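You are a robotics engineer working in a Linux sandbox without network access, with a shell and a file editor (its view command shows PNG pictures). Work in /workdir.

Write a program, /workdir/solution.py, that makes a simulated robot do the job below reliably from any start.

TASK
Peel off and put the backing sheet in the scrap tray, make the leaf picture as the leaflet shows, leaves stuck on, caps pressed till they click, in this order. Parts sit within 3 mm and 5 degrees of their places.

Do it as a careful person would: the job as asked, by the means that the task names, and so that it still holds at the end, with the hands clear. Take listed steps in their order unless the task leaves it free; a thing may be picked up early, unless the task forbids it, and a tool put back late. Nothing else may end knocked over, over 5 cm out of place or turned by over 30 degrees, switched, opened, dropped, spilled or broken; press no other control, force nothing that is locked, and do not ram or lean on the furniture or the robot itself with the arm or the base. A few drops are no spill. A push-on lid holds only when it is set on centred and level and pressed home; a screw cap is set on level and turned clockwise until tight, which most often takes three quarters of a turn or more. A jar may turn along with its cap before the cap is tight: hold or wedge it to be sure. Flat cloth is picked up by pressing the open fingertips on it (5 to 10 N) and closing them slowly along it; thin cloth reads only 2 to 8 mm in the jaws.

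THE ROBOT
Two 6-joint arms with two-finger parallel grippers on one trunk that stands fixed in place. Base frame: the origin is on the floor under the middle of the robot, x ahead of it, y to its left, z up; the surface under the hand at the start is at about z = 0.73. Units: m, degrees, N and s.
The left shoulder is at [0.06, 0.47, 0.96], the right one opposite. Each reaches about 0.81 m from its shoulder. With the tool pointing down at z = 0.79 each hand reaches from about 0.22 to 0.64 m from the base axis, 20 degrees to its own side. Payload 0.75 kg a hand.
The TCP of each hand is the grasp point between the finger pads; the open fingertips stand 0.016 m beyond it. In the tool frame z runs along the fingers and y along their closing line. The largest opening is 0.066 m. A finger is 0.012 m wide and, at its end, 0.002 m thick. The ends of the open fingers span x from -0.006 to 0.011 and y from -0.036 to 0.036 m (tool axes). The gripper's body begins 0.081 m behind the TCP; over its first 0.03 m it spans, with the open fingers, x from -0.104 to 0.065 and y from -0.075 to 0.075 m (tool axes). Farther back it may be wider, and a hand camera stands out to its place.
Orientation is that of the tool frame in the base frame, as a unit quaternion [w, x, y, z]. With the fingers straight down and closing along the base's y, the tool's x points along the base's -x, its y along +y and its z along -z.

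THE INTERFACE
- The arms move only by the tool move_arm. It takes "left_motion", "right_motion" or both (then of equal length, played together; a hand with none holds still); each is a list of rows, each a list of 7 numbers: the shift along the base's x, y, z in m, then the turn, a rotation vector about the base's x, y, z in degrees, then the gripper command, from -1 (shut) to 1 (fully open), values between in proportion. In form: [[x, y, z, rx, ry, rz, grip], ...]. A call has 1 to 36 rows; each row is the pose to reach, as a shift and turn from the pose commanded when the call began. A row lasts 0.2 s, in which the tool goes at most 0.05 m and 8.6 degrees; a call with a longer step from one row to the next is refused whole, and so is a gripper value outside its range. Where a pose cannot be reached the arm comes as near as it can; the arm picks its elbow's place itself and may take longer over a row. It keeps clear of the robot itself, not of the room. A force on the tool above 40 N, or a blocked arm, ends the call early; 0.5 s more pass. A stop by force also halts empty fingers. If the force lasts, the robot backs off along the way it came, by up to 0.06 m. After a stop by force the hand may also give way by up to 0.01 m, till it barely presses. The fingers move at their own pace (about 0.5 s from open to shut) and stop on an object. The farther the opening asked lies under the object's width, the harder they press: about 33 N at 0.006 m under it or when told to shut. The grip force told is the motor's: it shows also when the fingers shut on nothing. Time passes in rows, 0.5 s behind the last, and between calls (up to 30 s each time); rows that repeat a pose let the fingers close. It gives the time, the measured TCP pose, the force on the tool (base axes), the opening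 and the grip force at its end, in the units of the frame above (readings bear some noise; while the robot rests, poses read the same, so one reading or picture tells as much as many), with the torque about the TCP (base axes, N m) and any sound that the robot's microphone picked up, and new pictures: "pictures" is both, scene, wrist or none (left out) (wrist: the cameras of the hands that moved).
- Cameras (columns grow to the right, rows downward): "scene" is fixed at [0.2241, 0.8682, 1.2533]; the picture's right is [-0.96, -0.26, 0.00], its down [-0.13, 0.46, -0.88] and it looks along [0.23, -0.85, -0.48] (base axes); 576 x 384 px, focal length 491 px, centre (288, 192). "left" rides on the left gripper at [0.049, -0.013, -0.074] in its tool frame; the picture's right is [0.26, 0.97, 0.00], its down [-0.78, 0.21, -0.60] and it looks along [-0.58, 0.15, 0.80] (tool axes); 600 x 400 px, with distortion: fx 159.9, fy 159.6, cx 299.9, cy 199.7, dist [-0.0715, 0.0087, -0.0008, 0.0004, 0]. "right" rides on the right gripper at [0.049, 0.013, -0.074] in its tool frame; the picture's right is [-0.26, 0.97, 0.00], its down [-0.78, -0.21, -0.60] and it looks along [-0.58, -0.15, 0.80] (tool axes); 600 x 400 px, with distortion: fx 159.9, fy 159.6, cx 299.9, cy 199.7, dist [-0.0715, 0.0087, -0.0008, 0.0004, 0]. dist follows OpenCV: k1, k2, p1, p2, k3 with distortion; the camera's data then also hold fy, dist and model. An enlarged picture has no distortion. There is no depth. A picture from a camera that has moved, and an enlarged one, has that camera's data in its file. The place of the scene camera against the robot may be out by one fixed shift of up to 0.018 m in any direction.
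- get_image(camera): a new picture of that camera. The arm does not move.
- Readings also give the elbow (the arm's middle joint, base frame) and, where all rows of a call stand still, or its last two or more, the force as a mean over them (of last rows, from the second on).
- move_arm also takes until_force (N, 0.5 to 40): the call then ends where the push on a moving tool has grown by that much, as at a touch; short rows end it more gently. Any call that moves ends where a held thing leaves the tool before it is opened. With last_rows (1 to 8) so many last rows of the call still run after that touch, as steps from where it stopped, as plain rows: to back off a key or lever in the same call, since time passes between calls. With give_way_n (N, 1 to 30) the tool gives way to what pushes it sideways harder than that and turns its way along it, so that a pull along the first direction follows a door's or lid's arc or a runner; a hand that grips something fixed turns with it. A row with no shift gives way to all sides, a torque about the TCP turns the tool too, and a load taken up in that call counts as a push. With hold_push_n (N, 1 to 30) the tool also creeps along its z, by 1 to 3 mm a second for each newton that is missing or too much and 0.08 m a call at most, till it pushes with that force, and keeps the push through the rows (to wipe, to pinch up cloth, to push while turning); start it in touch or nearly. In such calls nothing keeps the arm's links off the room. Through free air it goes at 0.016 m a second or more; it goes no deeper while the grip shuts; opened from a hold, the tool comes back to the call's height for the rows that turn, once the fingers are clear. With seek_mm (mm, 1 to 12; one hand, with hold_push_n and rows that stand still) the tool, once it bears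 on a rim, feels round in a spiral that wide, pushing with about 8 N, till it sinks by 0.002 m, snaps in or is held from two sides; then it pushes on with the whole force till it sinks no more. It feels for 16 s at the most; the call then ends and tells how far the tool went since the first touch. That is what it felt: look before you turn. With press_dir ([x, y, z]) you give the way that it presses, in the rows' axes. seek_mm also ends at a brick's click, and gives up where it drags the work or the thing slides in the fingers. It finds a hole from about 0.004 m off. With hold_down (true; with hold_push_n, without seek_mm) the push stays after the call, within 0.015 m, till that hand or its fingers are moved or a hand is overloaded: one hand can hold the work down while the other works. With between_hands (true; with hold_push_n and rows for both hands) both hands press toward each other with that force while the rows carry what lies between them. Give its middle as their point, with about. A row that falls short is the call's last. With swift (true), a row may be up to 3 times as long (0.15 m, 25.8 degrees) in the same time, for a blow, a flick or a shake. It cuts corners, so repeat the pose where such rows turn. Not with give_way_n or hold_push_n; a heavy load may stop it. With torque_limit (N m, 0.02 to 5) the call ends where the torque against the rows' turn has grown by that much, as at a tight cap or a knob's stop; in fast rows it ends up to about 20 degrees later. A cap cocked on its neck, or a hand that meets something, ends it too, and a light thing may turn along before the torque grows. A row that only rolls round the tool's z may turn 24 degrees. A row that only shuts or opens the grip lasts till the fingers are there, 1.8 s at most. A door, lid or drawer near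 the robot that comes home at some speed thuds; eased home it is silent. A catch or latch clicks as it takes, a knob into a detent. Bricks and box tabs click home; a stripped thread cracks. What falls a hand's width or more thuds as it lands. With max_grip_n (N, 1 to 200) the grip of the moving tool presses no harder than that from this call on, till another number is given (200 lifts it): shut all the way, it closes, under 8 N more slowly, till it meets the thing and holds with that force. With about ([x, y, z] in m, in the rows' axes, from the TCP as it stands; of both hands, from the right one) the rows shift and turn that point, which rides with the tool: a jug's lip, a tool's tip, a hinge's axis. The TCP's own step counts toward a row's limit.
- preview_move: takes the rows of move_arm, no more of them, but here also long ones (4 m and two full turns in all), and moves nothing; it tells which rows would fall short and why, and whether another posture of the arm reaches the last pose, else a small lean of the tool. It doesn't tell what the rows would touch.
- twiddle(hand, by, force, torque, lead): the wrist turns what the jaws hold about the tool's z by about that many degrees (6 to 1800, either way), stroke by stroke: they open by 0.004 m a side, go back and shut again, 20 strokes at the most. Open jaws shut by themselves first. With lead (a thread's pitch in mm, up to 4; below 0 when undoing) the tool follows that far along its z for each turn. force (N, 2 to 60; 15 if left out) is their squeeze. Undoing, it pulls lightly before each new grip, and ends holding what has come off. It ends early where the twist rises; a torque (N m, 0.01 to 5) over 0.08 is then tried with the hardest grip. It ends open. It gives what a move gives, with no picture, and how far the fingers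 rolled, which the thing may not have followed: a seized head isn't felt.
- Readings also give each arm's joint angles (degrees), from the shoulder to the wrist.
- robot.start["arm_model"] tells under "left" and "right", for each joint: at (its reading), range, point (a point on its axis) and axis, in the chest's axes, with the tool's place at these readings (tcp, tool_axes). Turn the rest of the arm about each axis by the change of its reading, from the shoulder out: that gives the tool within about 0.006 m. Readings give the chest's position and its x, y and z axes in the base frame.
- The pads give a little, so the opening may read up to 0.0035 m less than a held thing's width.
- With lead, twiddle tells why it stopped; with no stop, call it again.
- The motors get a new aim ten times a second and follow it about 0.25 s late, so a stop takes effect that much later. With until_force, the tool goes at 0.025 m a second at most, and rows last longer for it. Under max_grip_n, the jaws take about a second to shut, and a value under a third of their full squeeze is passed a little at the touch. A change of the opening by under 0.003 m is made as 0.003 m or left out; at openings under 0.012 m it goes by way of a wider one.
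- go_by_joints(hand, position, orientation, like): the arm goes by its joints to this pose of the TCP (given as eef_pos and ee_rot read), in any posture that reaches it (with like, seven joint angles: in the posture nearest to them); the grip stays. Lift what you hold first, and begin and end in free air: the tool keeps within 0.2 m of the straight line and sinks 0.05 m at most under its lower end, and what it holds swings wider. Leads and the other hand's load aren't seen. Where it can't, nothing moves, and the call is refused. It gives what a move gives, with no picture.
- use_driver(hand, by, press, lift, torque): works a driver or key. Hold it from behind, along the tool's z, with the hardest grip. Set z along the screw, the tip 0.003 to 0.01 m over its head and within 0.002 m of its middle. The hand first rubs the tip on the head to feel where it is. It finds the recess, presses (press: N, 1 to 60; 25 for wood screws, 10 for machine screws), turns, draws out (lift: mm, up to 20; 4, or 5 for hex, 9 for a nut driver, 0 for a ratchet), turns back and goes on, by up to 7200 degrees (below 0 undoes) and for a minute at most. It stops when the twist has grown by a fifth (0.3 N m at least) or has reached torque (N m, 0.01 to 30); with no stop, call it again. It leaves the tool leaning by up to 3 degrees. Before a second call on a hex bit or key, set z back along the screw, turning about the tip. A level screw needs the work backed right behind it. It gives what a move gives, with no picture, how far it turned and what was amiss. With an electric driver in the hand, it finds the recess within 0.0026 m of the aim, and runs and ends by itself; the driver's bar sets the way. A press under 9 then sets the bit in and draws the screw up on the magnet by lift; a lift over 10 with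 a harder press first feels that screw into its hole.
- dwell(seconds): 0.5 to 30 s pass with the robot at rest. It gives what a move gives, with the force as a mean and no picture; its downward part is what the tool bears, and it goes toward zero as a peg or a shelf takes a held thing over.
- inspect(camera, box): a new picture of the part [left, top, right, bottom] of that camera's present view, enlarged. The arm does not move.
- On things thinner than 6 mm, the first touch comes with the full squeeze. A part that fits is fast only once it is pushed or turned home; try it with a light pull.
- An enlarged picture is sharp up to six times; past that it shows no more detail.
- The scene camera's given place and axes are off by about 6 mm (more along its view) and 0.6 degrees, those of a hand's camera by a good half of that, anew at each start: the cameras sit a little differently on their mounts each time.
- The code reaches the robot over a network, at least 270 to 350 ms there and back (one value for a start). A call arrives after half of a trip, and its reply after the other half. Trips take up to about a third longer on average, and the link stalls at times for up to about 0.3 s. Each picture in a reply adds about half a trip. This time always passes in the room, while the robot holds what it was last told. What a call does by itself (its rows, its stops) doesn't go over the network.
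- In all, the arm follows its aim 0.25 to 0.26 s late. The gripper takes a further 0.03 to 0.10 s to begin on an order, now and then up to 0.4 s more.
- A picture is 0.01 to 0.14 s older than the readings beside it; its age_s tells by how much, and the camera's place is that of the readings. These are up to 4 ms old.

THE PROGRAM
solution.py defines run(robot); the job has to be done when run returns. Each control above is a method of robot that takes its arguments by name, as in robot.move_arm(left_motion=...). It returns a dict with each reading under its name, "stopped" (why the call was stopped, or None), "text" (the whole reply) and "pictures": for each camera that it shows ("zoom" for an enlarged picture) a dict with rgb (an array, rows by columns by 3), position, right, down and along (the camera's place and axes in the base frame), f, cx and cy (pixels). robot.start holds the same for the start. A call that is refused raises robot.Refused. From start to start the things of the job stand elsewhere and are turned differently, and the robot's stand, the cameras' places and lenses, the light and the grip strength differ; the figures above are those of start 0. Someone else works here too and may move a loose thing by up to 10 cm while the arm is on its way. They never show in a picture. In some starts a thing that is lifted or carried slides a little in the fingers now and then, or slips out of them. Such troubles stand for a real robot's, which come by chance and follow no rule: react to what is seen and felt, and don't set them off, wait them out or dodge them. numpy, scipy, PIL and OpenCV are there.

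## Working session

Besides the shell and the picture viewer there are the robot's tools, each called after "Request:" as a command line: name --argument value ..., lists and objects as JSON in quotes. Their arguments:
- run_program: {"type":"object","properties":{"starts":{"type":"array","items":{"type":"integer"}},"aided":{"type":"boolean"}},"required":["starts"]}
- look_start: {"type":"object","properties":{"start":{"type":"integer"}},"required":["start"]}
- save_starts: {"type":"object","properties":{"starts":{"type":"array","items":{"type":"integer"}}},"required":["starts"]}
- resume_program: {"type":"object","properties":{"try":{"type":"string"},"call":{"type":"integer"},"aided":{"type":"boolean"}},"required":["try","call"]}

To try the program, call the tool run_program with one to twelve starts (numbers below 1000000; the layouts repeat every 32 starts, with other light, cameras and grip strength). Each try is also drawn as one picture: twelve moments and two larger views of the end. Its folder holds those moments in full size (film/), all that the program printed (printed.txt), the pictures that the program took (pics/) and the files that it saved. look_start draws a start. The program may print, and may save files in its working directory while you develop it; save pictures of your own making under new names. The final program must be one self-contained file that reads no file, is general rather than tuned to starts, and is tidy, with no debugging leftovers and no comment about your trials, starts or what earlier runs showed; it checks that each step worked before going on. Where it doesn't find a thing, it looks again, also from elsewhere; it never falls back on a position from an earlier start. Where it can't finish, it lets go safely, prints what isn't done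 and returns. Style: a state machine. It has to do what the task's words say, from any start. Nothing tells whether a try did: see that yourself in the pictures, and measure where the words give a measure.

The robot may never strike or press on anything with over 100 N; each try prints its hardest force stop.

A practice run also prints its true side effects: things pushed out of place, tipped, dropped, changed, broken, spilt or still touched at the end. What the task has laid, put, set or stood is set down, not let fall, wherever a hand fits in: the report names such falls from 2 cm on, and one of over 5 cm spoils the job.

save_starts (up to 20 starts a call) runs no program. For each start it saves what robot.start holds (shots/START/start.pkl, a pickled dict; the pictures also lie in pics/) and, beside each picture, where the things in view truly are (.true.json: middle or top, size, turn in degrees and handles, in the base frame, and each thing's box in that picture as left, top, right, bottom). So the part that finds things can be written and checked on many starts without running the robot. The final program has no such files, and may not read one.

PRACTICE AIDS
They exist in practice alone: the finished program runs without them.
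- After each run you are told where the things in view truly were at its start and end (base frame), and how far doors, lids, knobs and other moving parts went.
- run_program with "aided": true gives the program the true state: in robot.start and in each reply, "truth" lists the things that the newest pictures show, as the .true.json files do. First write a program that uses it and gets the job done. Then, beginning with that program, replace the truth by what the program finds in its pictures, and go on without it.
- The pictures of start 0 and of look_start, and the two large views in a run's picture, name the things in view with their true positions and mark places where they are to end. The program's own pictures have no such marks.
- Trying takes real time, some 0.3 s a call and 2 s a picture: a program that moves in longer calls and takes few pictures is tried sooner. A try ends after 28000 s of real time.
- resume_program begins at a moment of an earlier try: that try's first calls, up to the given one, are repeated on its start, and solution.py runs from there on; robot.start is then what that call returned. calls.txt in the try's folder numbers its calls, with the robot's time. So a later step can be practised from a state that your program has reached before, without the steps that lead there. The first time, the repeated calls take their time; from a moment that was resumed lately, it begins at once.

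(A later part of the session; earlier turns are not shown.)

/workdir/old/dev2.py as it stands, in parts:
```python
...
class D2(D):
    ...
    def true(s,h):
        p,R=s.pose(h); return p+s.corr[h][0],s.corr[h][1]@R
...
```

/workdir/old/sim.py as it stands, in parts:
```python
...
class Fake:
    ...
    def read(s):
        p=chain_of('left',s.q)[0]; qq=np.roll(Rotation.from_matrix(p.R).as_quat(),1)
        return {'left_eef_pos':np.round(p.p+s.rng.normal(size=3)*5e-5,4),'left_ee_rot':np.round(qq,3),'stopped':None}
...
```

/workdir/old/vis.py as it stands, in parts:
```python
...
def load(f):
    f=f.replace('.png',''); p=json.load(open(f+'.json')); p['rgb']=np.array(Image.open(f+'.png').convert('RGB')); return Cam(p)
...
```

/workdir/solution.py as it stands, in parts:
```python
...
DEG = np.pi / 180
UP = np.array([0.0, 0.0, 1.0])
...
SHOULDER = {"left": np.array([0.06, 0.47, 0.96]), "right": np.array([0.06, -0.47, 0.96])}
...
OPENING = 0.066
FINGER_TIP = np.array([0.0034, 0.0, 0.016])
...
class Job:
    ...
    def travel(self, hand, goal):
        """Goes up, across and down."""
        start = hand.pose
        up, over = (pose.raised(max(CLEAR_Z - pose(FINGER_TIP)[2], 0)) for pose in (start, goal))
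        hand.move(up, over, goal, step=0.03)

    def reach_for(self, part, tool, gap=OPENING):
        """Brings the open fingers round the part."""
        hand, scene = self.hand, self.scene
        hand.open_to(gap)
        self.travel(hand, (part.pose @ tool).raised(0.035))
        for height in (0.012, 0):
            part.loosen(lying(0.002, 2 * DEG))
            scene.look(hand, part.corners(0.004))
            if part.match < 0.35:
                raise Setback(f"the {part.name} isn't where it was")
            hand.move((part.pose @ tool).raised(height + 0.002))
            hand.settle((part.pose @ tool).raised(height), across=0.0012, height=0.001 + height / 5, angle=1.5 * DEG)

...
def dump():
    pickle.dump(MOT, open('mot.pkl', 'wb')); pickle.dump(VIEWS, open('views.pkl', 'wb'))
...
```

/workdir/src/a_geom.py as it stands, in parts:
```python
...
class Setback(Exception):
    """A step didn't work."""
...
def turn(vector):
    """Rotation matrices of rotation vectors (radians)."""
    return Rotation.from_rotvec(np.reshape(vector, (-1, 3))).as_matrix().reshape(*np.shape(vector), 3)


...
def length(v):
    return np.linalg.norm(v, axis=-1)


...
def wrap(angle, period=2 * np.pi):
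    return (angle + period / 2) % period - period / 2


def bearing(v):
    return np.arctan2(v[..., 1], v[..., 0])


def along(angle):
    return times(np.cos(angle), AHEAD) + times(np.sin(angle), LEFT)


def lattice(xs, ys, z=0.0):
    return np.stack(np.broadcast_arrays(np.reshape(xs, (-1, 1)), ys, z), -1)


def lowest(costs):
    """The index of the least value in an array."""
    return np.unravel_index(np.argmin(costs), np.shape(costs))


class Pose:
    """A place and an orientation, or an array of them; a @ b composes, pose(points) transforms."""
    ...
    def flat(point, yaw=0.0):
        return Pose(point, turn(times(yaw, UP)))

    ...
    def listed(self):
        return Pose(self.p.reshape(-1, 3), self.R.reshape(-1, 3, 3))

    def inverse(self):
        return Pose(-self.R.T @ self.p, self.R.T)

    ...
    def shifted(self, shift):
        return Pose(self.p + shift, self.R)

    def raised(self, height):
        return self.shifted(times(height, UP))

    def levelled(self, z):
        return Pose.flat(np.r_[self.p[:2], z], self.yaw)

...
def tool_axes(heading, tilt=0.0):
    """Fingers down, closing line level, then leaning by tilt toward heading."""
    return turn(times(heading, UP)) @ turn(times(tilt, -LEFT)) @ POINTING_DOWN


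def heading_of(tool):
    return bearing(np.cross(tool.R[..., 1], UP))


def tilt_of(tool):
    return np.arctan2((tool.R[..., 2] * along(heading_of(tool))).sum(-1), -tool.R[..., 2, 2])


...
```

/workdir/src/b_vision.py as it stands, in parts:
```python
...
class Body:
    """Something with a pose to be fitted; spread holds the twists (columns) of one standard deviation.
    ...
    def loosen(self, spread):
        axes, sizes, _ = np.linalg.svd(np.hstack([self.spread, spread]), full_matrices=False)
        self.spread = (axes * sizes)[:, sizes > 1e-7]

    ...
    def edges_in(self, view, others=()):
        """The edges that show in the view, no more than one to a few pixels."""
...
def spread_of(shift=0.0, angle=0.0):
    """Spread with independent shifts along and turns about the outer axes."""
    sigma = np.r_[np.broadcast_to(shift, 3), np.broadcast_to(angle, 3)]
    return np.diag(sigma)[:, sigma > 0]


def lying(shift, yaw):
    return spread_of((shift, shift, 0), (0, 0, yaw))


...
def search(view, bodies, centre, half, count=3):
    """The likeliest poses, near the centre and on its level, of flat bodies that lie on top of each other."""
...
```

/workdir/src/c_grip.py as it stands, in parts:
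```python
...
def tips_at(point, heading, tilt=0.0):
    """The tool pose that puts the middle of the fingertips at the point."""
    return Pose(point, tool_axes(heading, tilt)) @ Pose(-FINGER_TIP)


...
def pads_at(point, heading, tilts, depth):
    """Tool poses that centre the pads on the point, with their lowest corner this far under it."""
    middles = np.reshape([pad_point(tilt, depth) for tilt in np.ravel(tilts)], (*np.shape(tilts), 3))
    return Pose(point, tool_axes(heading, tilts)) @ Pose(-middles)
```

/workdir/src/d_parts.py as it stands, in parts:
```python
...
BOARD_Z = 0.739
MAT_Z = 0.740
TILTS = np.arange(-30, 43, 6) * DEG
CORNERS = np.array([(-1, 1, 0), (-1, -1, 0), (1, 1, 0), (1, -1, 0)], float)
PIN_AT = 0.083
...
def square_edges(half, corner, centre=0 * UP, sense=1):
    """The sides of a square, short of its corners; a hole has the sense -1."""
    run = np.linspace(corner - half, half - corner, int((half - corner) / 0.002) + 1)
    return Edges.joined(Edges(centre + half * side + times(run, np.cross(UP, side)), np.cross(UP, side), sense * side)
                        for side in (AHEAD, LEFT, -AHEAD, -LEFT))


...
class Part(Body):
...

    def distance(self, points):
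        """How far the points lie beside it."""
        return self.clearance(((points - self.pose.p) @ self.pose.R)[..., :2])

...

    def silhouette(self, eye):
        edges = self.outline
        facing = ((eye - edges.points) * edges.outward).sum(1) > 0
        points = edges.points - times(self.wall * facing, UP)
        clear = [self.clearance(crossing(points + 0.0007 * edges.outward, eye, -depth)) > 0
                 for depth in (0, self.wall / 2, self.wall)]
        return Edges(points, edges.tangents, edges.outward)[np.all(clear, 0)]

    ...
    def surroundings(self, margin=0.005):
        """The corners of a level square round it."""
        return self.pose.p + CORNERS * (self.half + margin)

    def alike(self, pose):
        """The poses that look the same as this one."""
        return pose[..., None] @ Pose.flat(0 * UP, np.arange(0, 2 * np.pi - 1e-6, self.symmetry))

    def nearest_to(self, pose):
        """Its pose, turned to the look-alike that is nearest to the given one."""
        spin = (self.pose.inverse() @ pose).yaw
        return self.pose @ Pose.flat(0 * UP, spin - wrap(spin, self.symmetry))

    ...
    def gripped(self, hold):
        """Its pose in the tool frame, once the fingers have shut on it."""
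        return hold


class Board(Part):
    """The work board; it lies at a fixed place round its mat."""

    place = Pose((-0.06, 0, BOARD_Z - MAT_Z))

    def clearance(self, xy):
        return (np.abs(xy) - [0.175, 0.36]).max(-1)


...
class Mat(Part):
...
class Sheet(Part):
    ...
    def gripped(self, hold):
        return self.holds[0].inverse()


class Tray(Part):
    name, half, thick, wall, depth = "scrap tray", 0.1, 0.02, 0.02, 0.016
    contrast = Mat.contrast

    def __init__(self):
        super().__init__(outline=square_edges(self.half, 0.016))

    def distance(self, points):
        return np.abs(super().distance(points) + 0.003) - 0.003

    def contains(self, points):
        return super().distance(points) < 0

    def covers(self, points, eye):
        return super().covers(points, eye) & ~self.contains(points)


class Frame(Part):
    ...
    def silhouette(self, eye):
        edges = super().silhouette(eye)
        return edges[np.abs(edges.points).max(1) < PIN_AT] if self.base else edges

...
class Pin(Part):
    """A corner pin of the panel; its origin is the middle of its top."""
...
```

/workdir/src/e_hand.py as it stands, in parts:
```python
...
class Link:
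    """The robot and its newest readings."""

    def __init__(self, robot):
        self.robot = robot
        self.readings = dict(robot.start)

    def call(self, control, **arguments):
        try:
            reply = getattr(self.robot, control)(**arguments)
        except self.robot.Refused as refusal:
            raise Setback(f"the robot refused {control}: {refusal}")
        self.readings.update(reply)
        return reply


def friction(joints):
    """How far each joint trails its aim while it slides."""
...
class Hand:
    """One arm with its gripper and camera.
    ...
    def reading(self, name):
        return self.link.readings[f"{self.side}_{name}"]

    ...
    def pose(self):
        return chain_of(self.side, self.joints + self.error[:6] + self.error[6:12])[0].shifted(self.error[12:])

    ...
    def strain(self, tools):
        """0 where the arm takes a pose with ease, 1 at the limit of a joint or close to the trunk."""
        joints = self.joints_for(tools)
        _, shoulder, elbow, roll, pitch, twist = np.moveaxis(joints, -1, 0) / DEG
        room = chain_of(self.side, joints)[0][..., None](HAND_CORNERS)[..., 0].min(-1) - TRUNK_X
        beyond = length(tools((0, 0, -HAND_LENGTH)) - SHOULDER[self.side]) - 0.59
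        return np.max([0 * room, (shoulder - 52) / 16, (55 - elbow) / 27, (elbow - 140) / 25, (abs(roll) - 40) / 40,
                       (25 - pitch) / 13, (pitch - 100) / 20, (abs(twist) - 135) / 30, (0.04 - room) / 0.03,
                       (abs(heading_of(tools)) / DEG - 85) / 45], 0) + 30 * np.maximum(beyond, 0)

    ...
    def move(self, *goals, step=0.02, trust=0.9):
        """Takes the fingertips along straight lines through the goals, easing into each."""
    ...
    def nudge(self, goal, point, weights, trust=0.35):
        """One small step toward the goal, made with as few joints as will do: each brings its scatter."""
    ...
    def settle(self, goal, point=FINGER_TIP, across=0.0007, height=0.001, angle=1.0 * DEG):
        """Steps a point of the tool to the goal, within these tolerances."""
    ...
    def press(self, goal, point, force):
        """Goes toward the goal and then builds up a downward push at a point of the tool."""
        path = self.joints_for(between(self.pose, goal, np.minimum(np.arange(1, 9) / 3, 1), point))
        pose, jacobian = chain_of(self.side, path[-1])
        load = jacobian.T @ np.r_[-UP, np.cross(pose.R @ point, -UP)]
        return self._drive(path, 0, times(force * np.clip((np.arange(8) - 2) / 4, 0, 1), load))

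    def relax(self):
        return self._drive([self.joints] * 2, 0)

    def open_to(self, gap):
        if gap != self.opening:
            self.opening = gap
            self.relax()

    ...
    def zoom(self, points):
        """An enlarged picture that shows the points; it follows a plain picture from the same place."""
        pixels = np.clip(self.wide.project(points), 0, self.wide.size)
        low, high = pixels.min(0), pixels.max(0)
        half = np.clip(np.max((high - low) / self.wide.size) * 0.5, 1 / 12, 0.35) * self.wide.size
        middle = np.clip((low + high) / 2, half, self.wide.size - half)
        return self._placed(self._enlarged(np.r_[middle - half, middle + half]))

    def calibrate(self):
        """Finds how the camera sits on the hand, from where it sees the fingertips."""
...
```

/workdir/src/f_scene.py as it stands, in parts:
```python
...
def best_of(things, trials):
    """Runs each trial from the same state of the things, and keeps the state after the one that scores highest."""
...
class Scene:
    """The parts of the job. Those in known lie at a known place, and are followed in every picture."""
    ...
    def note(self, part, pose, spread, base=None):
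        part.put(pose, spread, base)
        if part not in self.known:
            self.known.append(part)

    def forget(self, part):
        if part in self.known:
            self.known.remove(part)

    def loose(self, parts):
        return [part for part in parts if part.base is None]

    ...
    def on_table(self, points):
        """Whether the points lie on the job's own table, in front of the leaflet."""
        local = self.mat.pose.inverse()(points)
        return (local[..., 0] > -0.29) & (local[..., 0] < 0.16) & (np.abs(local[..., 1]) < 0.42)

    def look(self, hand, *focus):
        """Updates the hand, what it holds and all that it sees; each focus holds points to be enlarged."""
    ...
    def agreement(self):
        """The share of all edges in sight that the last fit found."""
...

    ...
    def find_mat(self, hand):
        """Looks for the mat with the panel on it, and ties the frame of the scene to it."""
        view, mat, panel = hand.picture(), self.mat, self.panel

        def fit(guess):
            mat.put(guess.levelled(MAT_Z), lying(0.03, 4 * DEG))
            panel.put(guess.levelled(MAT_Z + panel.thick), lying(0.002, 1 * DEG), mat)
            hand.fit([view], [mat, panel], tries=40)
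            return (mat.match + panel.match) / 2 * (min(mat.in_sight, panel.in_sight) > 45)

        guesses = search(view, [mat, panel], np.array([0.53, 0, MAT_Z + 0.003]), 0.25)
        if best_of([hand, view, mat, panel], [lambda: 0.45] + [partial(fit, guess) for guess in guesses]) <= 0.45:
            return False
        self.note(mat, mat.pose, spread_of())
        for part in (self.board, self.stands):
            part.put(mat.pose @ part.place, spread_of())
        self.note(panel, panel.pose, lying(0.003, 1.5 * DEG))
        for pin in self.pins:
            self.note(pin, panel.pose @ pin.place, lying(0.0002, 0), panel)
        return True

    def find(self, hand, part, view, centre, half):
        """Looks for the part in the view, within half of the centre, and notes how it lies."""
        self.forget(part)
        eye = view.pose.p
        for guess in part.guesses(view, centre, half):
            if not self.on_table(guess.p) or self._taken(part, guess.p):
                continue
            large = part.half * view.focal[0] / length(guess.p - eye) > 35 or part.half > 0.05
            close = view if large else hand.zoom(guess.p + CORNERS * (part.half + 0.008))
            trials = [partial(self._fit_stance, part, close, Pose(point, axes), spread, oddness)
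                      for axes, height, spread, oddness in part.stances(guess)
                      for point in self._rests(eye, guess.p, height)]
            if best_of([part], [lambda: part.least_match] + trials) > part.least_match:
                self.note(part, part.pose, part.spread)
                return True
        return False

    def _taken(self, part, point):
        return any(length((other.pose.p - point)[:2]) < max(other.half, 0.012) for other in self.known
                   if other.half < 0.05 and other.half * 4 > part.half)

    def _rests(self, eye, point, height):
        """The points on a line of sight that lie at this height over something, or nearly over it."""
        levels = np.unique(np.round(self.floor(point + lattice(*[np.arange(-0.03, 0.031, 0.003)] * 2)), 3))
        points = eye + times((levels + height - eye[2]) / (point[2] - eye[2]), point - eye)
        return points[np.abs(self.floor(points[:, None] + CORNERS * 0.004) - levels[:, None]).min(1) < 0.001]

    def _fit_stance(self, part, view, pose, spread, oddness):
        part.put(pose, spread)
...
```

```bash
cd /workdir; python - <<'E'
p='src/d_parts.py'; s=open(p).read()
s=s.replace('''    contrast = Mat.contrast

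    def __init__(self):
        super().__init__(outline=square_edges(self.half, 0.016))
''','''    contrast = np.array([[1.0, -0.8, 0.0, 0.0]])

    def __init__(self):
        super().__init__(outline=square_edges(self.half, 0.016))

    def stances(self, guess):
        return super().stances(guess)[:1]
''')
s=s.replace('''    def distance(self, points):
        return length((points - self.pose(self.tab))''','''    def silhouette(self, eye):
        return self.outline[:0] if self.base else self.outline

    def distance(self, points):
        return length((points - self.pose(self.tab))''')
open(p,'w').write(s)
p='src/f_scene.py'; s=open(p).read()
s=s.replace('''            self.note(pin, panel.pose @ pin.place, lying(0.0002, 0), panel)
        return True

    def find(self, hand, part, view, centre, half):
        """Looks for the part in the view, within half of the centre, and notes how it lies."""
        self.forget(part)
        eye = view.pose.p
        for guess in part.guesses(view, centre, half):
            if not self.on_table(guess.p) or self._taken(part, guess.p):
                continue
            large = part.half * view.focal[0] / length(guess.p - eye) > 35 or part.half > 0.05
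            close = view if large else hand.zoom(guess.p + CORNERS * (part.half + 0.008))
''','''            self.note(pin, panel.pose @ pin.place, lying(0.0002, 0), panel)
        self.note(self.sheet, panel.pose, spread_of(), panel)
        return True

    def find_panel(self, view):
        """Checks that the panel, with all that rides on it, matches the view; if not, looks for it nearby."""
        panel, before = self.panel, self.panel.pose
        riders = [part for part in self.known if panel in (part, part.base)]
        if sum(part.support for part in riders) > 0.35 * sum(part.in_sight for part in riders):
            return True

        def fit(guess):
            panel.put(guess.levelled(before.p[2]), lying(0.005, 3 * DEG))
            panel.pose = panel.nearest_to(before)
            fit_edges([view], riders)
            return sum(part.support for part in riders) / max(sum(part.in_sight for part in riders), 60)

        top = self.frame if self.frame.base else panel
        guesses = search(view, [top], top.pose.p, 0.13)
        return best_of(riders, [lambda: 0.45] + [partial(fit, guess) for guess in guesses]) > 0.45

    def find(self, hand, part, view, centre, half, hints=()):
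        """Looks for the part in the view, within half of the centre, and notes how it lies."""
        self.forget(part)
        eye = view.pose.p
        for guess in [*part.guesses(view, centre, half), *hints]:
            if not self.on_table(guess.p) or self._taken(part, guess.p):
                continue
            large = part.half * view.focal[0] / length(guess.p - eye) > 35 or part.half > 0.05
            close = view if large else hand.zoom(guess.p + CORNERS * (part.half + 0.008))
''')
open(p,'w').write(s)
p='src/e_hand.py'; s=open(p).read()
s=s.replace('''        self.readings = dict(robot.start)
''','''        self.readings = dict(robot.start)
        self.clicks = 0
''').replace('''        self.readings.update(reply)
        return reply
''','''        self.readings.update(reply)
        self.clicks += any(line.startswith("heard") and ("snap" in line or "click" in line)
                           for line in reply["text"].splitlines())
        return reply
''').replace('''"""The robot and its newest readings."""''','''"""The robot, its newest readings, and how many clicks it has heard."""''')
s=s.replace('''        return np.max([0 * room, (shoulder''','''        return np.max([abs(twist) / 1500, (shoulder''')
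open(p,'w').write(s)
E
cat > src/g_plan.py <<'E'
# ---------------------------------------------------------------- choosing hands and holds

DETOUR = 0.3
IMPOSSIBLE = 10.0
HEADINGS = np.arange(-120, 121, 10) * DEG

# A hand takes a part from start to goal; tool is its pose in the frame of the part.
Way = namedtuple("Way", "hand tool start goal cost")
Slide = namedtuple("Slide", "handle panel cost")


class Planner:
    """Weighs the ways to move a part. An effort of 1 is the most that an arm can do."""

    def __init__(self, scene, hands):
        self.scene, self.hands = scene, hands

    def efforts(self, part, poses, crowded=True):
        """The effort of each hand and hold (the last two axes) with the part at these poses."""
        tools = poses[..., None] @ part.holds
        crowding = self.scene.crowding(tools, part) if crowded else 0
        return np.stack([hand.strain(tools) + crowding for hand in self.hands], -2)

    def easiest(self, part, poses, crowded=True):
        return self.efforts(part, part.alike(poses), crowded).min(-3)

    @staticmethod
    def cost(part, first, second):
        worse = np.maximum(first, second)
        return part.hold_costs + worse + 0.2 * np.minimum(first, second) + IMPOSSIBLE * (worse >= 1)

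    def reach(self, part, goals):
        """The least cost of bringing the part from where it lies to each of the goals."""
        return self.cost(part, self.easiest(part, part.pose), self.easiest(part, goals, False)).min((-2, -1))

    def way(self, part, goal, dragged=False):
        """The best way to the goal or, unless the part is dragged, to a pose that looks like it."""
        starts, goals = part.alike(part.pose), part.alike(goal)
        swings = np.abs(wrap(starts.yaw[:, None] - goals.yaw))
        swings = np.where(np.eye(len(swings), dtype=bool) | (not dragged), swings * part.half, 2 * IMPOSSIBLE)
        costs = self.cost(part, self.efforts(part, starts)[:, None], self.efforts(part, goals, not dragged))
        costs += swings[..., None, None]
        start, end, hand, hold = best = lowest(costs)
        return Way(self.hands[hand], part.holds[hold], starts[start], goals[end], costs[best])

    def free_spots(self, part):
        """Points on the board with room for the part and the fingers."""
        scene, room = self.scene, part.half + 0.018
        points = scene.mat.pose(lattice(np.arange(-0.21, 0.08, 0.024), np.arange(-0.33, 0.331, 0.033),
                                        BOARD_Z - MAT_Z)).reshape(-1, 3)
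        return points[(scene.floor(points, room, part) < BOARD_Z + 0.0005) & (scene.board.distance(points) < -room + 0.002)]

    def relay(self, part, goal):
        """The best pose at which to put the part down and take it anew on its way, and the cost of both legs."""
        yaws = np.arange(0, part.symmetry - 1e-6, 20 * DEG)
        stops = Pose.flat(self.free_spots(part)[:, None] + UP * part.thick, yaws).listed()
        if not len(stops.p):
            return None, 2 * IMPOSSIBLE
        at_stops = self.easiest(part, stops, False)
        legs = [self.cost(part, self.easiest(part, end), at_stops).min((-2, -1)) for end in (part.pose, goal)]
        costs = 0.4 * legs[0] + legs[1] + 0.1 * length(stops.p - part.pose.p)
        return stops[costs.argmin()], costs.min() + DETOUR

    def righting(self, cap):
        """The way to a free spot that turns a fallen cap most nearly upright."""
        axis, grip = cap.pose.R[:, 2], Pose(UP * 0.003 - FINGER_TIP)
        headings = HEADINGS if axis[2] < -0.9 else wrap(bearing(axis) + np.array([0, np.pi]))
        picks = Pose(cap.pose.p, tool_axes(headings[:, None], TILTS)) @ grip
        spots = self.free_spots(cap)
        puts = Pose(spots[:, None, None] + UP * 0.009, tool_axes(HEADINGS[::2, None], TILTS)).listed() @ grip
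        leans = np.abs(wrap(np.arctan2(along(headings) @ axis, axis[2])[:, None, None] + TILTS[:, None] - TILTS))
        ways = []
        for hand in self.hands:
            at_pick = hand.strain(picks) + self.scene.crowding(picks, cap)
            at_put = (hand.strain(puts) + 0.3 * length(puts.p - cap.pose.p)).reshape(-1, len(TILTS))
            worse = np.maximum(at_pick[..., None], at_put.min(0))
            costs = worse + IMPOSSIBLE * (worse >= 1) + 0.5 * leans + 2 * np.maximum(leans - 22 * DEG, 0)
            heading, tilt, last = best = lowest(costs)
            tool = cap.pose.inverse() @ picks[heading, tilt]
            goal = puts[at_put[:, last].argmin() * len(TILTS) + last] @ tool.inverse()
            rest = cap.half * np.sin(goal.lean) + cap.thick * abs(np.cos(goal.lean))
            ways.append((costs[best], Way(hand, tool, cap.pose, goal.raised(rest - 0.009), worse[best])))
        return min(ways, key=lambda entry: entry[0])[1]

    def slides(self):
        """Where the panel can be slid; the first choice is to leave it."""
        scene, panel = self.scene, self.scene.panel.pose
        if scene.frame.base:
            shifts = lattice(np.arange(-0.06, 0.001, 0.02), np.arange(-0.16, 0.161, 0.04), scene.panel.thick)
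            options = [(scene.frame, scene.mat.pose @ Pose(shift)) for shift in shifts.reshape(-1, 3)]
        else:
            options = [(pin, panel @ Pose(corner * shift)) for pin, corner in zip(scene.pins[:2], CORNERS)
                       for shift in (0.02, 0.03, 0.04)]
        slides = [Slide(None, panel, 0.0)]
        for handle, goal in options:
            if length(goal.p - panel.p) > 0.015 and self.clear_for_panel(goal):
                way = self.way(handle, goal @ handle.local, dragged=True)
                slides.append(Slide(handle, goal, DETOUR + 0.2 * way.cost + 0.5 * length(goal.p - panel.p)))
        return slides, Pose([slide.panel.p for slide in slides], [slide.panel.R for slide in slides])

    def clear_for_panel(self, goal):
        panel = self.scene.panel
        rim = square_edges(panel.half, 0).points
        swept = np.linspace(panel.pose(rim), goal(rim), 16)[4:]
        return self.scene.floor(swept, 0.006, panel).max() < MAT_Z + 0.001

    def best_slide(self, costs_with):
        """The slide that pays best, given the cost of the work ahead for an array of the panel's poses."""
        slides, panels = self.slides()
        return slides[np.argmin(costs_with(panels) + [slide.cost for slide in slides])]

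    def next_cap(self, caps, pins):
        """Shares the caps out among the pins. Returns the next cap, its pin, and the slide that comes first."""
        slides, panels = self.slides()
        at_caps = np.array([self.easiest(cap, cap.pose) for cap in caps])
        at_pins = np.array([self.easiest(caps[0], panels @ pin.local @ pin.seat, False) for pin in pins])
        direct = self.cost(Cap, at_caps[:, None, None], at_pins).min((-2, -1))
        relayed = self.cost(Cap, 0.1, at_pins).min((-2, -1)) + DETOUR + 0.1
        pairs = np.minimum(direct, relayed) + [slide.cost for slide in slides]
        each = np.arange(len(caps))
        order = min(permutations(range(len(pins)), len(caps)), key=lambda order: pairs[each, order].min(1).sum())
        costs = pairs[each, order]
        if (costs.argmin(1) == 0).any():
            slide, cap = 0, np.where(costs.argmin(1) == 0, costs[:, 0], np.inf).argmin()
        else:
            slide = np.minimum(costs, costs.min(1, keepdims=True) + DETOUR).sum(0).argmin()
            cap = (costs[:, slide] - costs.min(1)).argmin()
        return caps[cap], pins[order[cap]], slides[slide]
E
cat > src/h_worker.py <<'E'
# ---------------------------------------------------------------- looking, taking and putting

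CLEAR_Z = 0.805
HOVER = 0.035
REGION_HALF = 0.115
NEAR_REGIONS = [(-0.17, y) for y in (-0.1, -0.31, 0.1, 0.31)]
FAR_REGIONS = [(0.05, y) for y in (0.31, 0.1, -0.1, -0.31)]
PROBES = [0 * UP] + [0.0015 * along(angle * DEG) for angle in (0, 180, 60, 240, 120, 300)]


class Worker:
    """The two hands at work, one at a time; the other waits at the side."""

    def __init__(self, robot):
        self.link, self.scene = Link(robot), Scene()
        self.hands = self.left, self.right = [Hand(self.link, side) for side in SHOULDER]
        self.planner = Planner(self.scene, self.hands)
        self.hand, self.origin, self.handled = self.left, None, None

    def travel(self, goal):
        """Goes up, across and down."""
        ways = [pose.raised(CLEAR_Z - pose(FINGER_TIP)[2]) for pose in (self.hand.pose, goal)
                if pose(FINGER_TIP)[2] < CLEAR_Z - 0.004]
        self.hand.move(*ways, goal, step=0.035)

    def park(self):
        self.travel(Pose((0.3, 0.44 * self.hand.sign, 0.98), tool_axes(0)))
        self.hand.open_to(OPENING)

    def use(self, hand):
        if hand is not self.hand:
            self.park()
            self.hand = hand
        if not hand.calibrated:
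            self._calibrate()
        if not hand.located:
            self._locate()
        return hand

    def _calibrate(self):
        """Tries the fingertips against one background after another."""
        hand = self.hand
        for heading, tilt in ((30, 25), (0, 0), (55, 40), (-20, 45), (10, -15)):
            self.travel(tips_at((0.38, 0.42 * hand.sign, 1.0), hand.sign * heading * DEG, tilt * DEG))
            if hand.calibrate():
                return
        raise Setback(f"the {hand.side} camera doesn't make out the fingertips")

    def _locate(self):
        """Finds the mat, or once that is known, the hand's own place against it."""
        hand, scene = self.hand, self.scene
        for x, y, heading in ((0.4, 0.07, -12), (0.35, 0.16, -25), (0.45, -0.03, -5), (0.42, 0.2, -10)):
            if scene.known:
                x, y = scene.mat.pose((x - 0.53, y * hand.sign, 0))[:2] * [1, hand.sign]
            self.travel(tips_at((x, y * hand.sign, 1.0), heading * hand.sign * DEG, 12 * DEG))
            if scene.known or scene.find_mat(hand):
                scene.look(hand, scene.mat.surroundings(0.02))
                if scene.mat.match > 0.5 and scene.mat.in_sight > 100:
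                    hand.located = True
                    return
        raise Setback(f"the {hand.side} camera doesn't find the mat")

    def view(self, point, distance, slant, *focus):
        """Looks at a point from this far, and from about this far off the vertical, where things don't glare."""
        headings = HEADINGS[7:-7, None]
        tools = Pose(point, tool_axes(headings, TILTS)) @ Pose(np.array([0.085, 0, -1]) * distance - [0.049, 0, -0.074])
        costs = [2 * hand.strain(tools) + np.abs(TILTS + 5 * DEG - slant) + 0.1 * np.abs(headings)
                 + 0.6 * length(point - SHOULDER[hand.side]) + 0.08 * (hand is not self.hand) for hand in self.hands]
        hand, heading, tilt = lowest(costs)
        self.use(self.hands[hand])
        self.travel(tools[heading, tilt])
        self.hand.open_to(OPENING)
        return self.scene.look(self.hand, *focus)

    def sweep(self, parts, centres, distance=0.27, slant=22 * DEG):
        """Looks round each centre in turn, till all the parts are found."""
        scene = self.scene
        for centre in centres:
            missing = [part for part in parts if part not in scene.known]
            if not missing:
                return
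            wide, close = self.view(centre, distance, slant, centre + CORNERS * REGION_HALF)
            for part in missing:
                view, half = (wide, 0.3) if part.half > 0.05 else (close, REGION_HALF)
                if not scene.find(self.hand, part, view, centre, half) and part in scene.caps:
                    break

    def regions(self, places):
        return [self.scene.mat.pose((x, y, 0)) for x, y in places]

    def require(self, part):
        """Looks for a part that isn't known: where it was last, then everywhere, then from elsewhere."""
        last = [np.r_[part.pose.p[:2], MAT_Z]] if part.local else []
        for distance, slant in ((0.24, 22 * DEG), (0.3, 34 * DEG), (0.22, -8 * DEG)):
            self.sweep([part], last, distance, slant)
        for distance, slant in ((0.24, 26 * DEG), (0.22, 5 * DEG)):
            self.sweep([part], self.regions(NEAR_REGIONS + FAR_REGIONS), distance, slant)
        if part not in self.scene.known:
            raise Setback(f"the {part.name} is nowhere to be seen")

    def look_at_panel(self, *focus):
        """A look before something is put on the panel, or done to it."""
        before, views = self.scene.panel.pose, self.scene.look(self.hand, *focus)
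        if not self.scene.find_panel(views[0]):
            raise Setback("the panel doesn't show where it was")
        if length(self.scene.panel.pose.p - before.p) > 0.015:
            raise Setback("the panel has been moved")
        return views

    def reach_for(self, part, way):
        """Brings the open fingers round the part."""
        if way.cost >= IMPOSSIBLE:
            raise Setback(f"no hand can take the {part.name} where it should go")
        hand, scene = self.use(way.hand), self.scene
        self.travel((way.start @ way.tool).raised(HOVER))
        self.handled = part
        hand.open_to(part.gap)
        if part.base:
            self.look_at_panel(part.surroundings(0.015))
        elif not scene.find(hand, part, scene.look(hand, part.surroundings(0.02))[1], way.start.p, 0.02, [way.start]):
            raise Setback(f"the {part.name} isn't where it was")
        change = part.nearest_to(way.start) - way.start
        if length(change[:3]) > 0.012 or length(change[3:]) > 20 * DEG:
            raise Setback(f"the {part.name} lies otherwise than it seemed")
        for height in (0.012, 0):
            tool = (part.nearest_to(way.start) @ way.tool).raised(height)
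            hand.move(tool.raised(0.002))
            hand.settle(tool, across=0.0012, height=0.001 + height / 5, angle=1.5 * DEG)
            scene.look(hand, (hand.pose @ way.tool.inverse()).p + CORNERS * min(part.half + 0.008, 0.06))
            if part.in_sight > 20 and part.match < 0.2:
                scene.forget(part if part.base is None else None)
                raise Setback(f"the {part.name} isn't under the fingers")
        hand.settle(part.nearest_to(way.start) @ way.tool, across=0.0015, height=0.001, angle=2 * DEG)
        return hand

    def pick(self, part, way):
        hand = self.reach_for(part, way)
        self.origin = part.nearest_to(way.start)
        hand.open_to(0)
        self.scene.forget(part)
        part.put(self.origin, spread_of())
        if hand.gap < 0.006 and part is not self.scene.sheet:
            raise Setback(f"the fingers missed the {part.name}")
        hand.held, hand.hold = part, part.gripped(hand.pose.inverse() @ self.origin)

    def over(self, target, height=0.0):
        """The tool pose that has the held part this far over the target."""
        return (target.pose @ self.hand.hold.inverse()).raised(height)

    def carry(self, target):
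        """Lifts the held part just over all that is in the way, and takes it over the target."""
        hand, part = self.hand, self.hand.held
        start, goal = (hand.pose @ hand.hold).p, target.pose.p
        level = self.scene.floor(np.linspace(start, goal, 40), 1.2 * part.half + 0.012).max() + part.thick + 0.013
        hand.move(hand.pose.raised(max(level - start[2], 0.004)))
        hand.move(self.over(target, level - goal[2]))

    def look_at_held(self, target):
        hand = self.hand
        focus = (hand.pose @ hand.hold).p + CORNERS * (hand.held.half + 0.006)
        views = self.look_at_panel(focus) if target.base else self.scene.look(hand, focus)
        if hand.held.in_sight > 20 and hand.held.match < 0.2:
            raise Setback(f"the {hand.held.name} has shifted in the fingers")
        return views

    def set_down(self, target):
        """Lowers the held part onto the target and lets go."""
        hand = self.hand
        for height in (0.009, 0.003):
            self.look_at_held(target)
            if height > 0.005:
                hand.move(self.over(target, height + 0.002))
            hand.settle(self.over(target, height), hand.hold.p, across=0.0008, height=0.001 + height / 5)
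        hand.press(self.over(target), hand.hold.p, 3)
        self.let_go()

    def let_go(self):
        hand, part = self.hand, self.hand.held
        hand.relax()
        part.put(hand.pose @ hand.hold, spread_of())
        hand.held = None
        hand.open_to(part.gap)
        hand.move(hand.pose.raised(0.025))

    def shift(self, part, way):
        """Puts the part down elsewhere on the board."""
        self.pick(part, way)
        target = Body(way.goal)
        self.carry(target)
        self.set_down(target)
        view = self.scene.look(self.hand, part.surroundings(0.03))[1]
        self.scene.find(self.hand, part, view, part.pose.p, 0.03)
        self.require(part)

    def fetch(self, part, base, place):
        """Takes the part and carries it over a place on the base, by way of a stop if that is easier."""
        way = self.planner.way(part, base.pose @ place)
        if way.cost > DETOUR + 0.2 and part.half < 0.05:
            stop, cost = self.planner.relay(part, base.pose @ place)
            if cost < way.cost:
                self.shift(part, self.planner.way(part, stop))
                way = self.planner.way(part, base.pose @ place)
        target = Body()
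        target.put(way.goal, spread_of(), base)
        self.pick(part, way)
        self.carry(target)
        return target

    def thread(self, target, depth):
        """Feels the held part down over pins that enter it by this depth, trying beside the aim if they block it."""
        hand = self.hand
        angle = min(0.0008 / hand.held.half, 1.5 * DEG)
        for probe in PROBES:
            aside = turn(UP * heading_of(hand.pose)) @ probe
            for _ in range(2):
                hand.settle(self.over(target, depth + 0.003).shifted(aside), hand.hold.p, 0.0006, 0.001, angle)
                before = self.over(target) - hand.pose
                self.look_at_held(target)
                if length((self.over(target) - hand.pose - before)[:2]) < 0.0004:
                    break
            hand.settle(self.over(target, depth + 0.0025).shifted(aside), hand.hold.p, 0.0005, 0.001, angle)
            if self._sink(self.over(target).shifted(aside), depth - 0.004, angle):
                return
            hand.relax()
            hand.move(self.over(target, depth + 0.004).shifted(aside), trust=0.3)
        raise Setback(f"the {hand.held.name} doesn't go over the pin")

    def _sink(self, goal, enough, angle):
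        """Lowers the held part in small steps. False if it stops sinking before it is low enough."""
        hand, stalls = self.hand, 0
        weights = np.array([0.0005, 0.0005, 0.0007, angle, angle, angle])
        height = -hand.miss(goal, hand.hold.p)[2]
        while height > enough and stalls < 3:
            hand.nudge(goal.raised(height - 0.002 - 0.0007 * stalls), hand.hold.p, weights, trust=0)
            height, before = -hand.miss(goal, hand.hold.p)[2], height
            stalls = stalls + 1 if before - height < 0.0006 else 0
        return height <= enough

    def slide(self, handle, goal):
        """Slides the panel to the goal by a pin or by the frame."""
        scene, panel = self.scene, self.scene.panel
        if handle is None:
            return
        hand = self.reach_for(handle, self.planner.way(handle, goal @ handle.local, dragged=True))
        hand.open_to(0)
        if hand.gap < 0.002:
            raise Setback(f"the fingers missed the {handle.name}")
        sag, lift = hand.sag, 0.001
        for _ in range(5 if handle is scene.frame else 1):
            hold = hand.pose.inverse() @ panel.pose
            tool = (goal @ hold.inverse()).raised(lift)
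            lift = 0
            try:
                hand.move(tool, step=0.008, trust=0.7)
                for _ in range(3):
                    hand.nudge(tool, hold.p, np.array([0.0006, 0.0006, 0.002, 0.02, 0.02, 0.006]), trust=0.7)
            finally:
                panel.put((hand.pose @ hold).levelled(panel.top), lying(0.003, 3 * DEG))
            scene.look(hand)
            if length(panel.surroundings() - goal(CORNERS * 0.097)).max() < 0.0012:
                break
        hand.sag = sag
        hand.relax()
        hand.open_to(handle.gap)
        hand.move(hand.pose.raised(HOVER))
        panel.loosen(lying(0.002, 1 * DEG))
        self.look_at_panel()

    def back_off(self):
        """Leaves the hand empty and clear of everything; a part that it holds goes back where it was."""
        hand, part = self.hand, self.hand.held
        if part and (hand.gap > 0.004 or part is self.scene.sheet):
            try:
                self.carry(Body(self.origin))
                hand.move(self.over(Body(self.origin), 0.003))
                hand.settle(self.over(Body(self.origin), 0.002), hand.hold.p, 0.002, 0.0015, 3 * DEG)
            except Setback as setback:
                print(f"Setback: {setback}")
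        if part:
            part.put(hand.pose @ hand.hold, spread_of())
            hand.held = None
        if hand.opening == 0:
            hand.open_to(self.handled.gap)
        hand.move(hand.pose.raised(max(CLEAR_Z + 0.02 - hand.pose(FINGER_TIP)[2], 0.002)))
        self.scene.panel.loosen(lying(0.002, 1 * DEG))
E
cat > src/i_job.py <<'E'
# ---------------------------------------------------------------- the job

PATIENCE = 6


class State(Enum):
    SURVEY = auto()
    PEEL = auto()
    LEAVES = auto()
    FRAME = auto()
    CAPS = auto()
    CENTRE = auto()
    CHECK = auto()
    END = auto()


class Job:
    """The state machine. Each state does one piece of work, checks it, and names the next state."""

    def __init__(self, robot):
        self.worker = Worker(robot)
        self.scene, self.planner = self.worker.scene, self.worker.planner
        self.peeled, self.capped, self.tries = False, {}, Counter()

    def run(self):
        steps = {State.SURVEY: self.survey, State.PEEL: self.peel, State.LEAVES: self.lay_leaf,
                 State.FRAME: self.lay_frame, State.CAPS: self.press_cap, State.CENTRE: self.centre_panel,
                 State.CHECK: self.check}
        state, setbacks = State.SURVEY, Counter()
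        while state is not State.END:
            try:
                state = steps[state]()
            except Setback as setback:
                print(f"Setback: {setback}")
                stage = (state, len(self.left_to_do()))
                setbacks[stage] += 1
                self.safely(self.worker.back_off)
                if setbacks[stage] > PATIENCE:
                    state = State.END
        self.safely(self.worker.park)
        print(f"Not done: {', '.join(self.left_to_do())}." if self.left_to_do() else "The leaf picture is finished.")

    @staticmethod
    def safely(action):
        for _ in range(3):
            try:
                return action()
            except Setback as setback:
                print(f"Setback: {setback}")

    def left_to_do(self):
        scene = self.scene
        return ([] if self.peeled else [scene.sheet.name]) + [
            part.name for part in scene.loose([*scene.leaves, scene.frame, *scene.caps])]

    def survey(self):
        worker, scene = self.worker, self.scene
        worker.use(worker.right)
        for part in (scene.tray, scene.frame):
            scene.find(worker.right, part, worker.right.wide, scene.mat.pose.p, 0.36)
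        worker.sweep([scene.tray, scene.frame, *scene.leaves, *scene.caps], worker.regions(NEAR_REGIONS))
        return State.PEEL

    def peel(self):
        worker, scene, planner = self.worker, self.scene, self.planner
        sheet, tray = scene.sheet, scene.tray
        worker.require(tray)
        worker.require(sheet)
        if sheet.base:
            worker.slide(*planner.best_slide(lambda panels: self._tab_costs(panels).min(-1))[:2])
        hold = self._tab_costs(sheet.pose).argmin()
        worker.pick(sheet, Way(worker.right, sheet.holds[hold], sheet.pose, None, self._tab_costs(sheet.pose)[hold]))
        hand = worker.hand
        scene.panel.loosen(lying(0.003, 2 * DEG))
        hand.move(hand.pose.raised(0.03))
        floor = Pose.flat(tray.pose.p - UP * tray.depth, wrap(tray.pose.yaw, tray.symmetry))
        tool = floor @ sheet.holds[self._tab_costs(floor).argmin()]
        hand.move(tool.raised(0.036))
        scene.look(hand)
        hand.move(tool.raised(0.008))
        hand.settle(tool.raised(0.005), across=0.002, height=0.002, angle=2 * DEG)
        worker.let_go()
        sheet.pose = floor
        wide = worker.view(floor.p, 0.24, 15 * DEG)[0]
        if not (scene.find(worker.hand, tray, wide, floor.p, 0.15) and scene.find(worker.hand, sheet, wide, floor.p, 0.15)
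                and tray.contains(sheet.pose(CORNERS * sheet.half)).all()):
            raise Setback("the backing sheet isn't in the tray")
        sheet.pose = sheet.nearest_to(floor)
        self.peeled = True
        return State.LEAVES

    def _tab_costs(self, poses):
        """The cost of each hold on the tab for the right hand, on whose side the tray stands."""
        sheet = self.scene.sheet
        strain = self.worker.right.strain(poses[..., None] @ sheet.holds)
        return Planner.cost(sheet, strain, 0)

    def lay_leaf(self):
        worker, scene, planner = self.worker, self.scene, self.planner
        leaves = scene.loose(scene.leaves)
        if not leaves:
            return State.FRAME
        leaf = leaves[0]
        worker.require(leaf)
        worker.slide(*planner.best_slide(lambda panels: np.max(
            [planner.reach(other, panels @ other.place) for other in leaves if other in scene.known], 0))[:2])
        worker.set_down(worker.fetch(leaf, scene.panel, leaf.place))
        self.tries[leaf] += 1
        self._check_leaf(leaf)
        self._stick(leaf)
        self._check_leaf(leaf)
        leaf.put(leaf.pose, leaf.spread, scene.panel)
        return State.LEAVES

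    def misplacement(self, part):
        """How far the part is from its place on the panel, as a share of the 3 mm and 5 degrees allowed."""
        place = self.scene.panel.pose @ part.place
        miss = part.nearest_to(place) - place
        return max(length(miss[:2]) / 0.003, length(miss[3:]) / (5 * DEG))

    def _check_leaf(self, leaf):
        scene = self.scene
        scene.note(leaf, leaf.pose.levelled(scene.panel.top + leaf.thick), lying(0.0015, 3 * DEG))
        self.worker.look_at_panel(leaf.surroundings())
        if leaf.match < 0.3:
            scene.forget(leaf)
            raise Setback(f"the {leaf.name} doesn't show at its place")
        if self.misplacement(leaf) > (0.6 if self.tries[leaf] < 3 else 0.9):
            raise Setback(f"the {leaf.name} lies off its place")

    def _stick(self, leaf):
        """Presses the leaf onto the glue with the shut fingertips."""
        hand = self.worker.hand
        hand.open_to(0)
        top = pads_at(leaf.pose.p, heading_of(hand.pose), tilt_of(hand.pose), 0.0001)
        hand.move(top.raised(0.005))
        hand.settle(top.raised(0.003), across=0.002, height=0.0015, angle=3 * DEG)
        hand.press(top.raised(-0.0005), FINGER_TIP, 12)
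        hand.link.call("dwell", seconds=1.5)
        hand.relax()
        hand.move(top.raised(0.025))
        hand.open_to(OPENING)

    def lay_frame(self):
        worker, scene, frame = self.worker, self.scene, self.scene.frame
        worker.require(frame)
        target = worker.fetch(frame, scene.panel, frame.place)
        hand = worker.hand
        worker.look_at_held(target)
        hand.move(worker.over(target, Pin.height + 0.005))
        worker.thread(target, Pin.height)
        for height in (0.006, 0.002, 0):
            hand.press(worker.over(target, height), hand.hold.p, 3)
        worker.let_go()
        hand.open_to(OPENING)
        scene.note(frame, target.pose, spread_of(0.001, 1 * DEG), scene.panel)
        scene.look(hand, frame.surroundings())
        miss = frame.pose - target.pose
        if frame.match < 0.35 or np.abs(miss[:3]).max() > 0.0025 or length(miss[3:]) > 2 * DEG:
            scene.forget(frame)
            frame.put(frame.pose, spread_of())
            raise Setback("the frame doesn't sit on the panel")
        frame.put(frame.pose.levelled(target.pose.p[2]), lying(0.0004, 0.3 * DEG), scene.panel)
        return State.CAPS

    def press_cap(self):
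        worker, scene, planner = self.worker, self.scene, self.planner
        if not scene.loose(scene.caps):
            return State.CENTRE
        if not any(cap in scene.known for cap in scene.loose(scene.caps)):
            worker.require(scene.loose(scene.caps)[0])
        caps = [cap for cap in scene.loose(scene.caps) if cap in scene.known]
        for cap in caps:
            if cap.pose.lean > 15 * DEG:
                self.tries[cap] += 1
                if self.tries[cap] > PATIENCE:
                    raise Setback("a cap won't stand upright")
                worker.shift(cap, planner.righting(cap))
                return State.CAPS
        cap, pin, slide = planner.next_cap(caps, [pin for pin in scene.pins if pin not in self.capped])
        worker.slide(slide.handle, slide.panel)
        target = worker.fetch(cap, pin, pin.seat)
        hand, depth = worker.hand, Pin.height - Frame.thick
        hand.move(worker.over(target, depth + 0.005).shifted(0.012 * along(heading_of(hand.pose))))
        worker.look_at_panel(pin.surroundings(0.012))
        hand.move(worker.over(target, depth + 0.004))
        clicks = worker.link.clicks
        worker.thread(target, depth)
        for force in (4, 18, 26, 33):
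            if worker.link.clicks == clicks:
                hand.press(worker.over(target), hand.hold.p, force)
        if worker.link.clicks == clicks:
            raise Setback("the cap doesn't click")
        scene.panel.loosen(lying(0.002, 1 * DEG))
        worker.let_go()
        scene.note(cap, target.pose, lying(0.0003, 0), scene.panel)
        self.capped[pin] = cap
        worker.look_at_panel(cap.surroundings(0.012))
        return State.CAPS

    def centre_panel(self):
        """Slides the finished picture back to the middle of the mat."""
        worker, scene = self.worker, self.scene
        middle = scene.mat.pose.raised(scene.panel.thick)
        worker.view(scene.mat.pose.p, 0.24, 20 * DEG, scene.mat.surroundings())
        self.tries[scene.panel] += 1
        miss = scene.panel.pose(CORNERS * PIN_AT) - middle(CORNERS * PIN_AT)
        if length(miss).max() < 0.0015 or self.tries[scene.panel] > 3:
            return State.CHECK
        worker.slide(scene.frame, middle)
        return State.CENTRE

    def check(self):
        scene = self.scene
        for part in (*scene.leaves, scene.frame):
            if self.misplacement(part) > 1:
                print(f"The {part.name} is off its place.")
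        return State.END


def run(robot):
    Job(robot).run()
E
cat > dbg.py <<'E'
# ======== dev helpers
import pickle, time, traceback, builtins
np.set_printoptions(precision=1, suppress=True, linewidth=220)
G = dict(job=None, n=0, calls=0, truth={})
def pr(*a): builtins.print(*a, file=open('out.txt', 'a'))
def print(*a): builtins.print(*a); pr('!!', *a)
def tw(x): return np.r_[x[:3] * 1e3, x[3:] / DEG]
def things(r):
    T = r.get('truth') or []; return T.get('things', T) if isinstance(T, dict) else T
_call0 = Link.call
def _call1(self, control, **a):
    r = _call0(self, control, **a); G['calls'] += 1; G['t'] = r.get('time_s', G.get('t'))
    extra = [l[:200] for l in r['text'].split('\n') if l.startswith(('heard', 'stopped')) or 'out of reach' in l]
    if extra: pr('   REPLY', G['calls'], G['t'], extra)
    if things(r): G['truth'] = things(r)
    return r
Link.call = _call1
def keep(view, bodies):
    G['n'] += 1
    d = dict(rgb=cv2.imencode('.jpg', view.colour[..., :3].astype(np.uint8), [1, 97, cv2.IMWRITE_JPEG_SAMPLING_FACTOR, cv2.IMWRITE_JPEG_SAMPLING_FACTOR_444])[1], focal=view.focal, centre=view.centre, dist=view.dist, p=view.pose.p, R=view.pose.R, hidden=cv2.imencode('.png', view.hidden)[1].ravel(),
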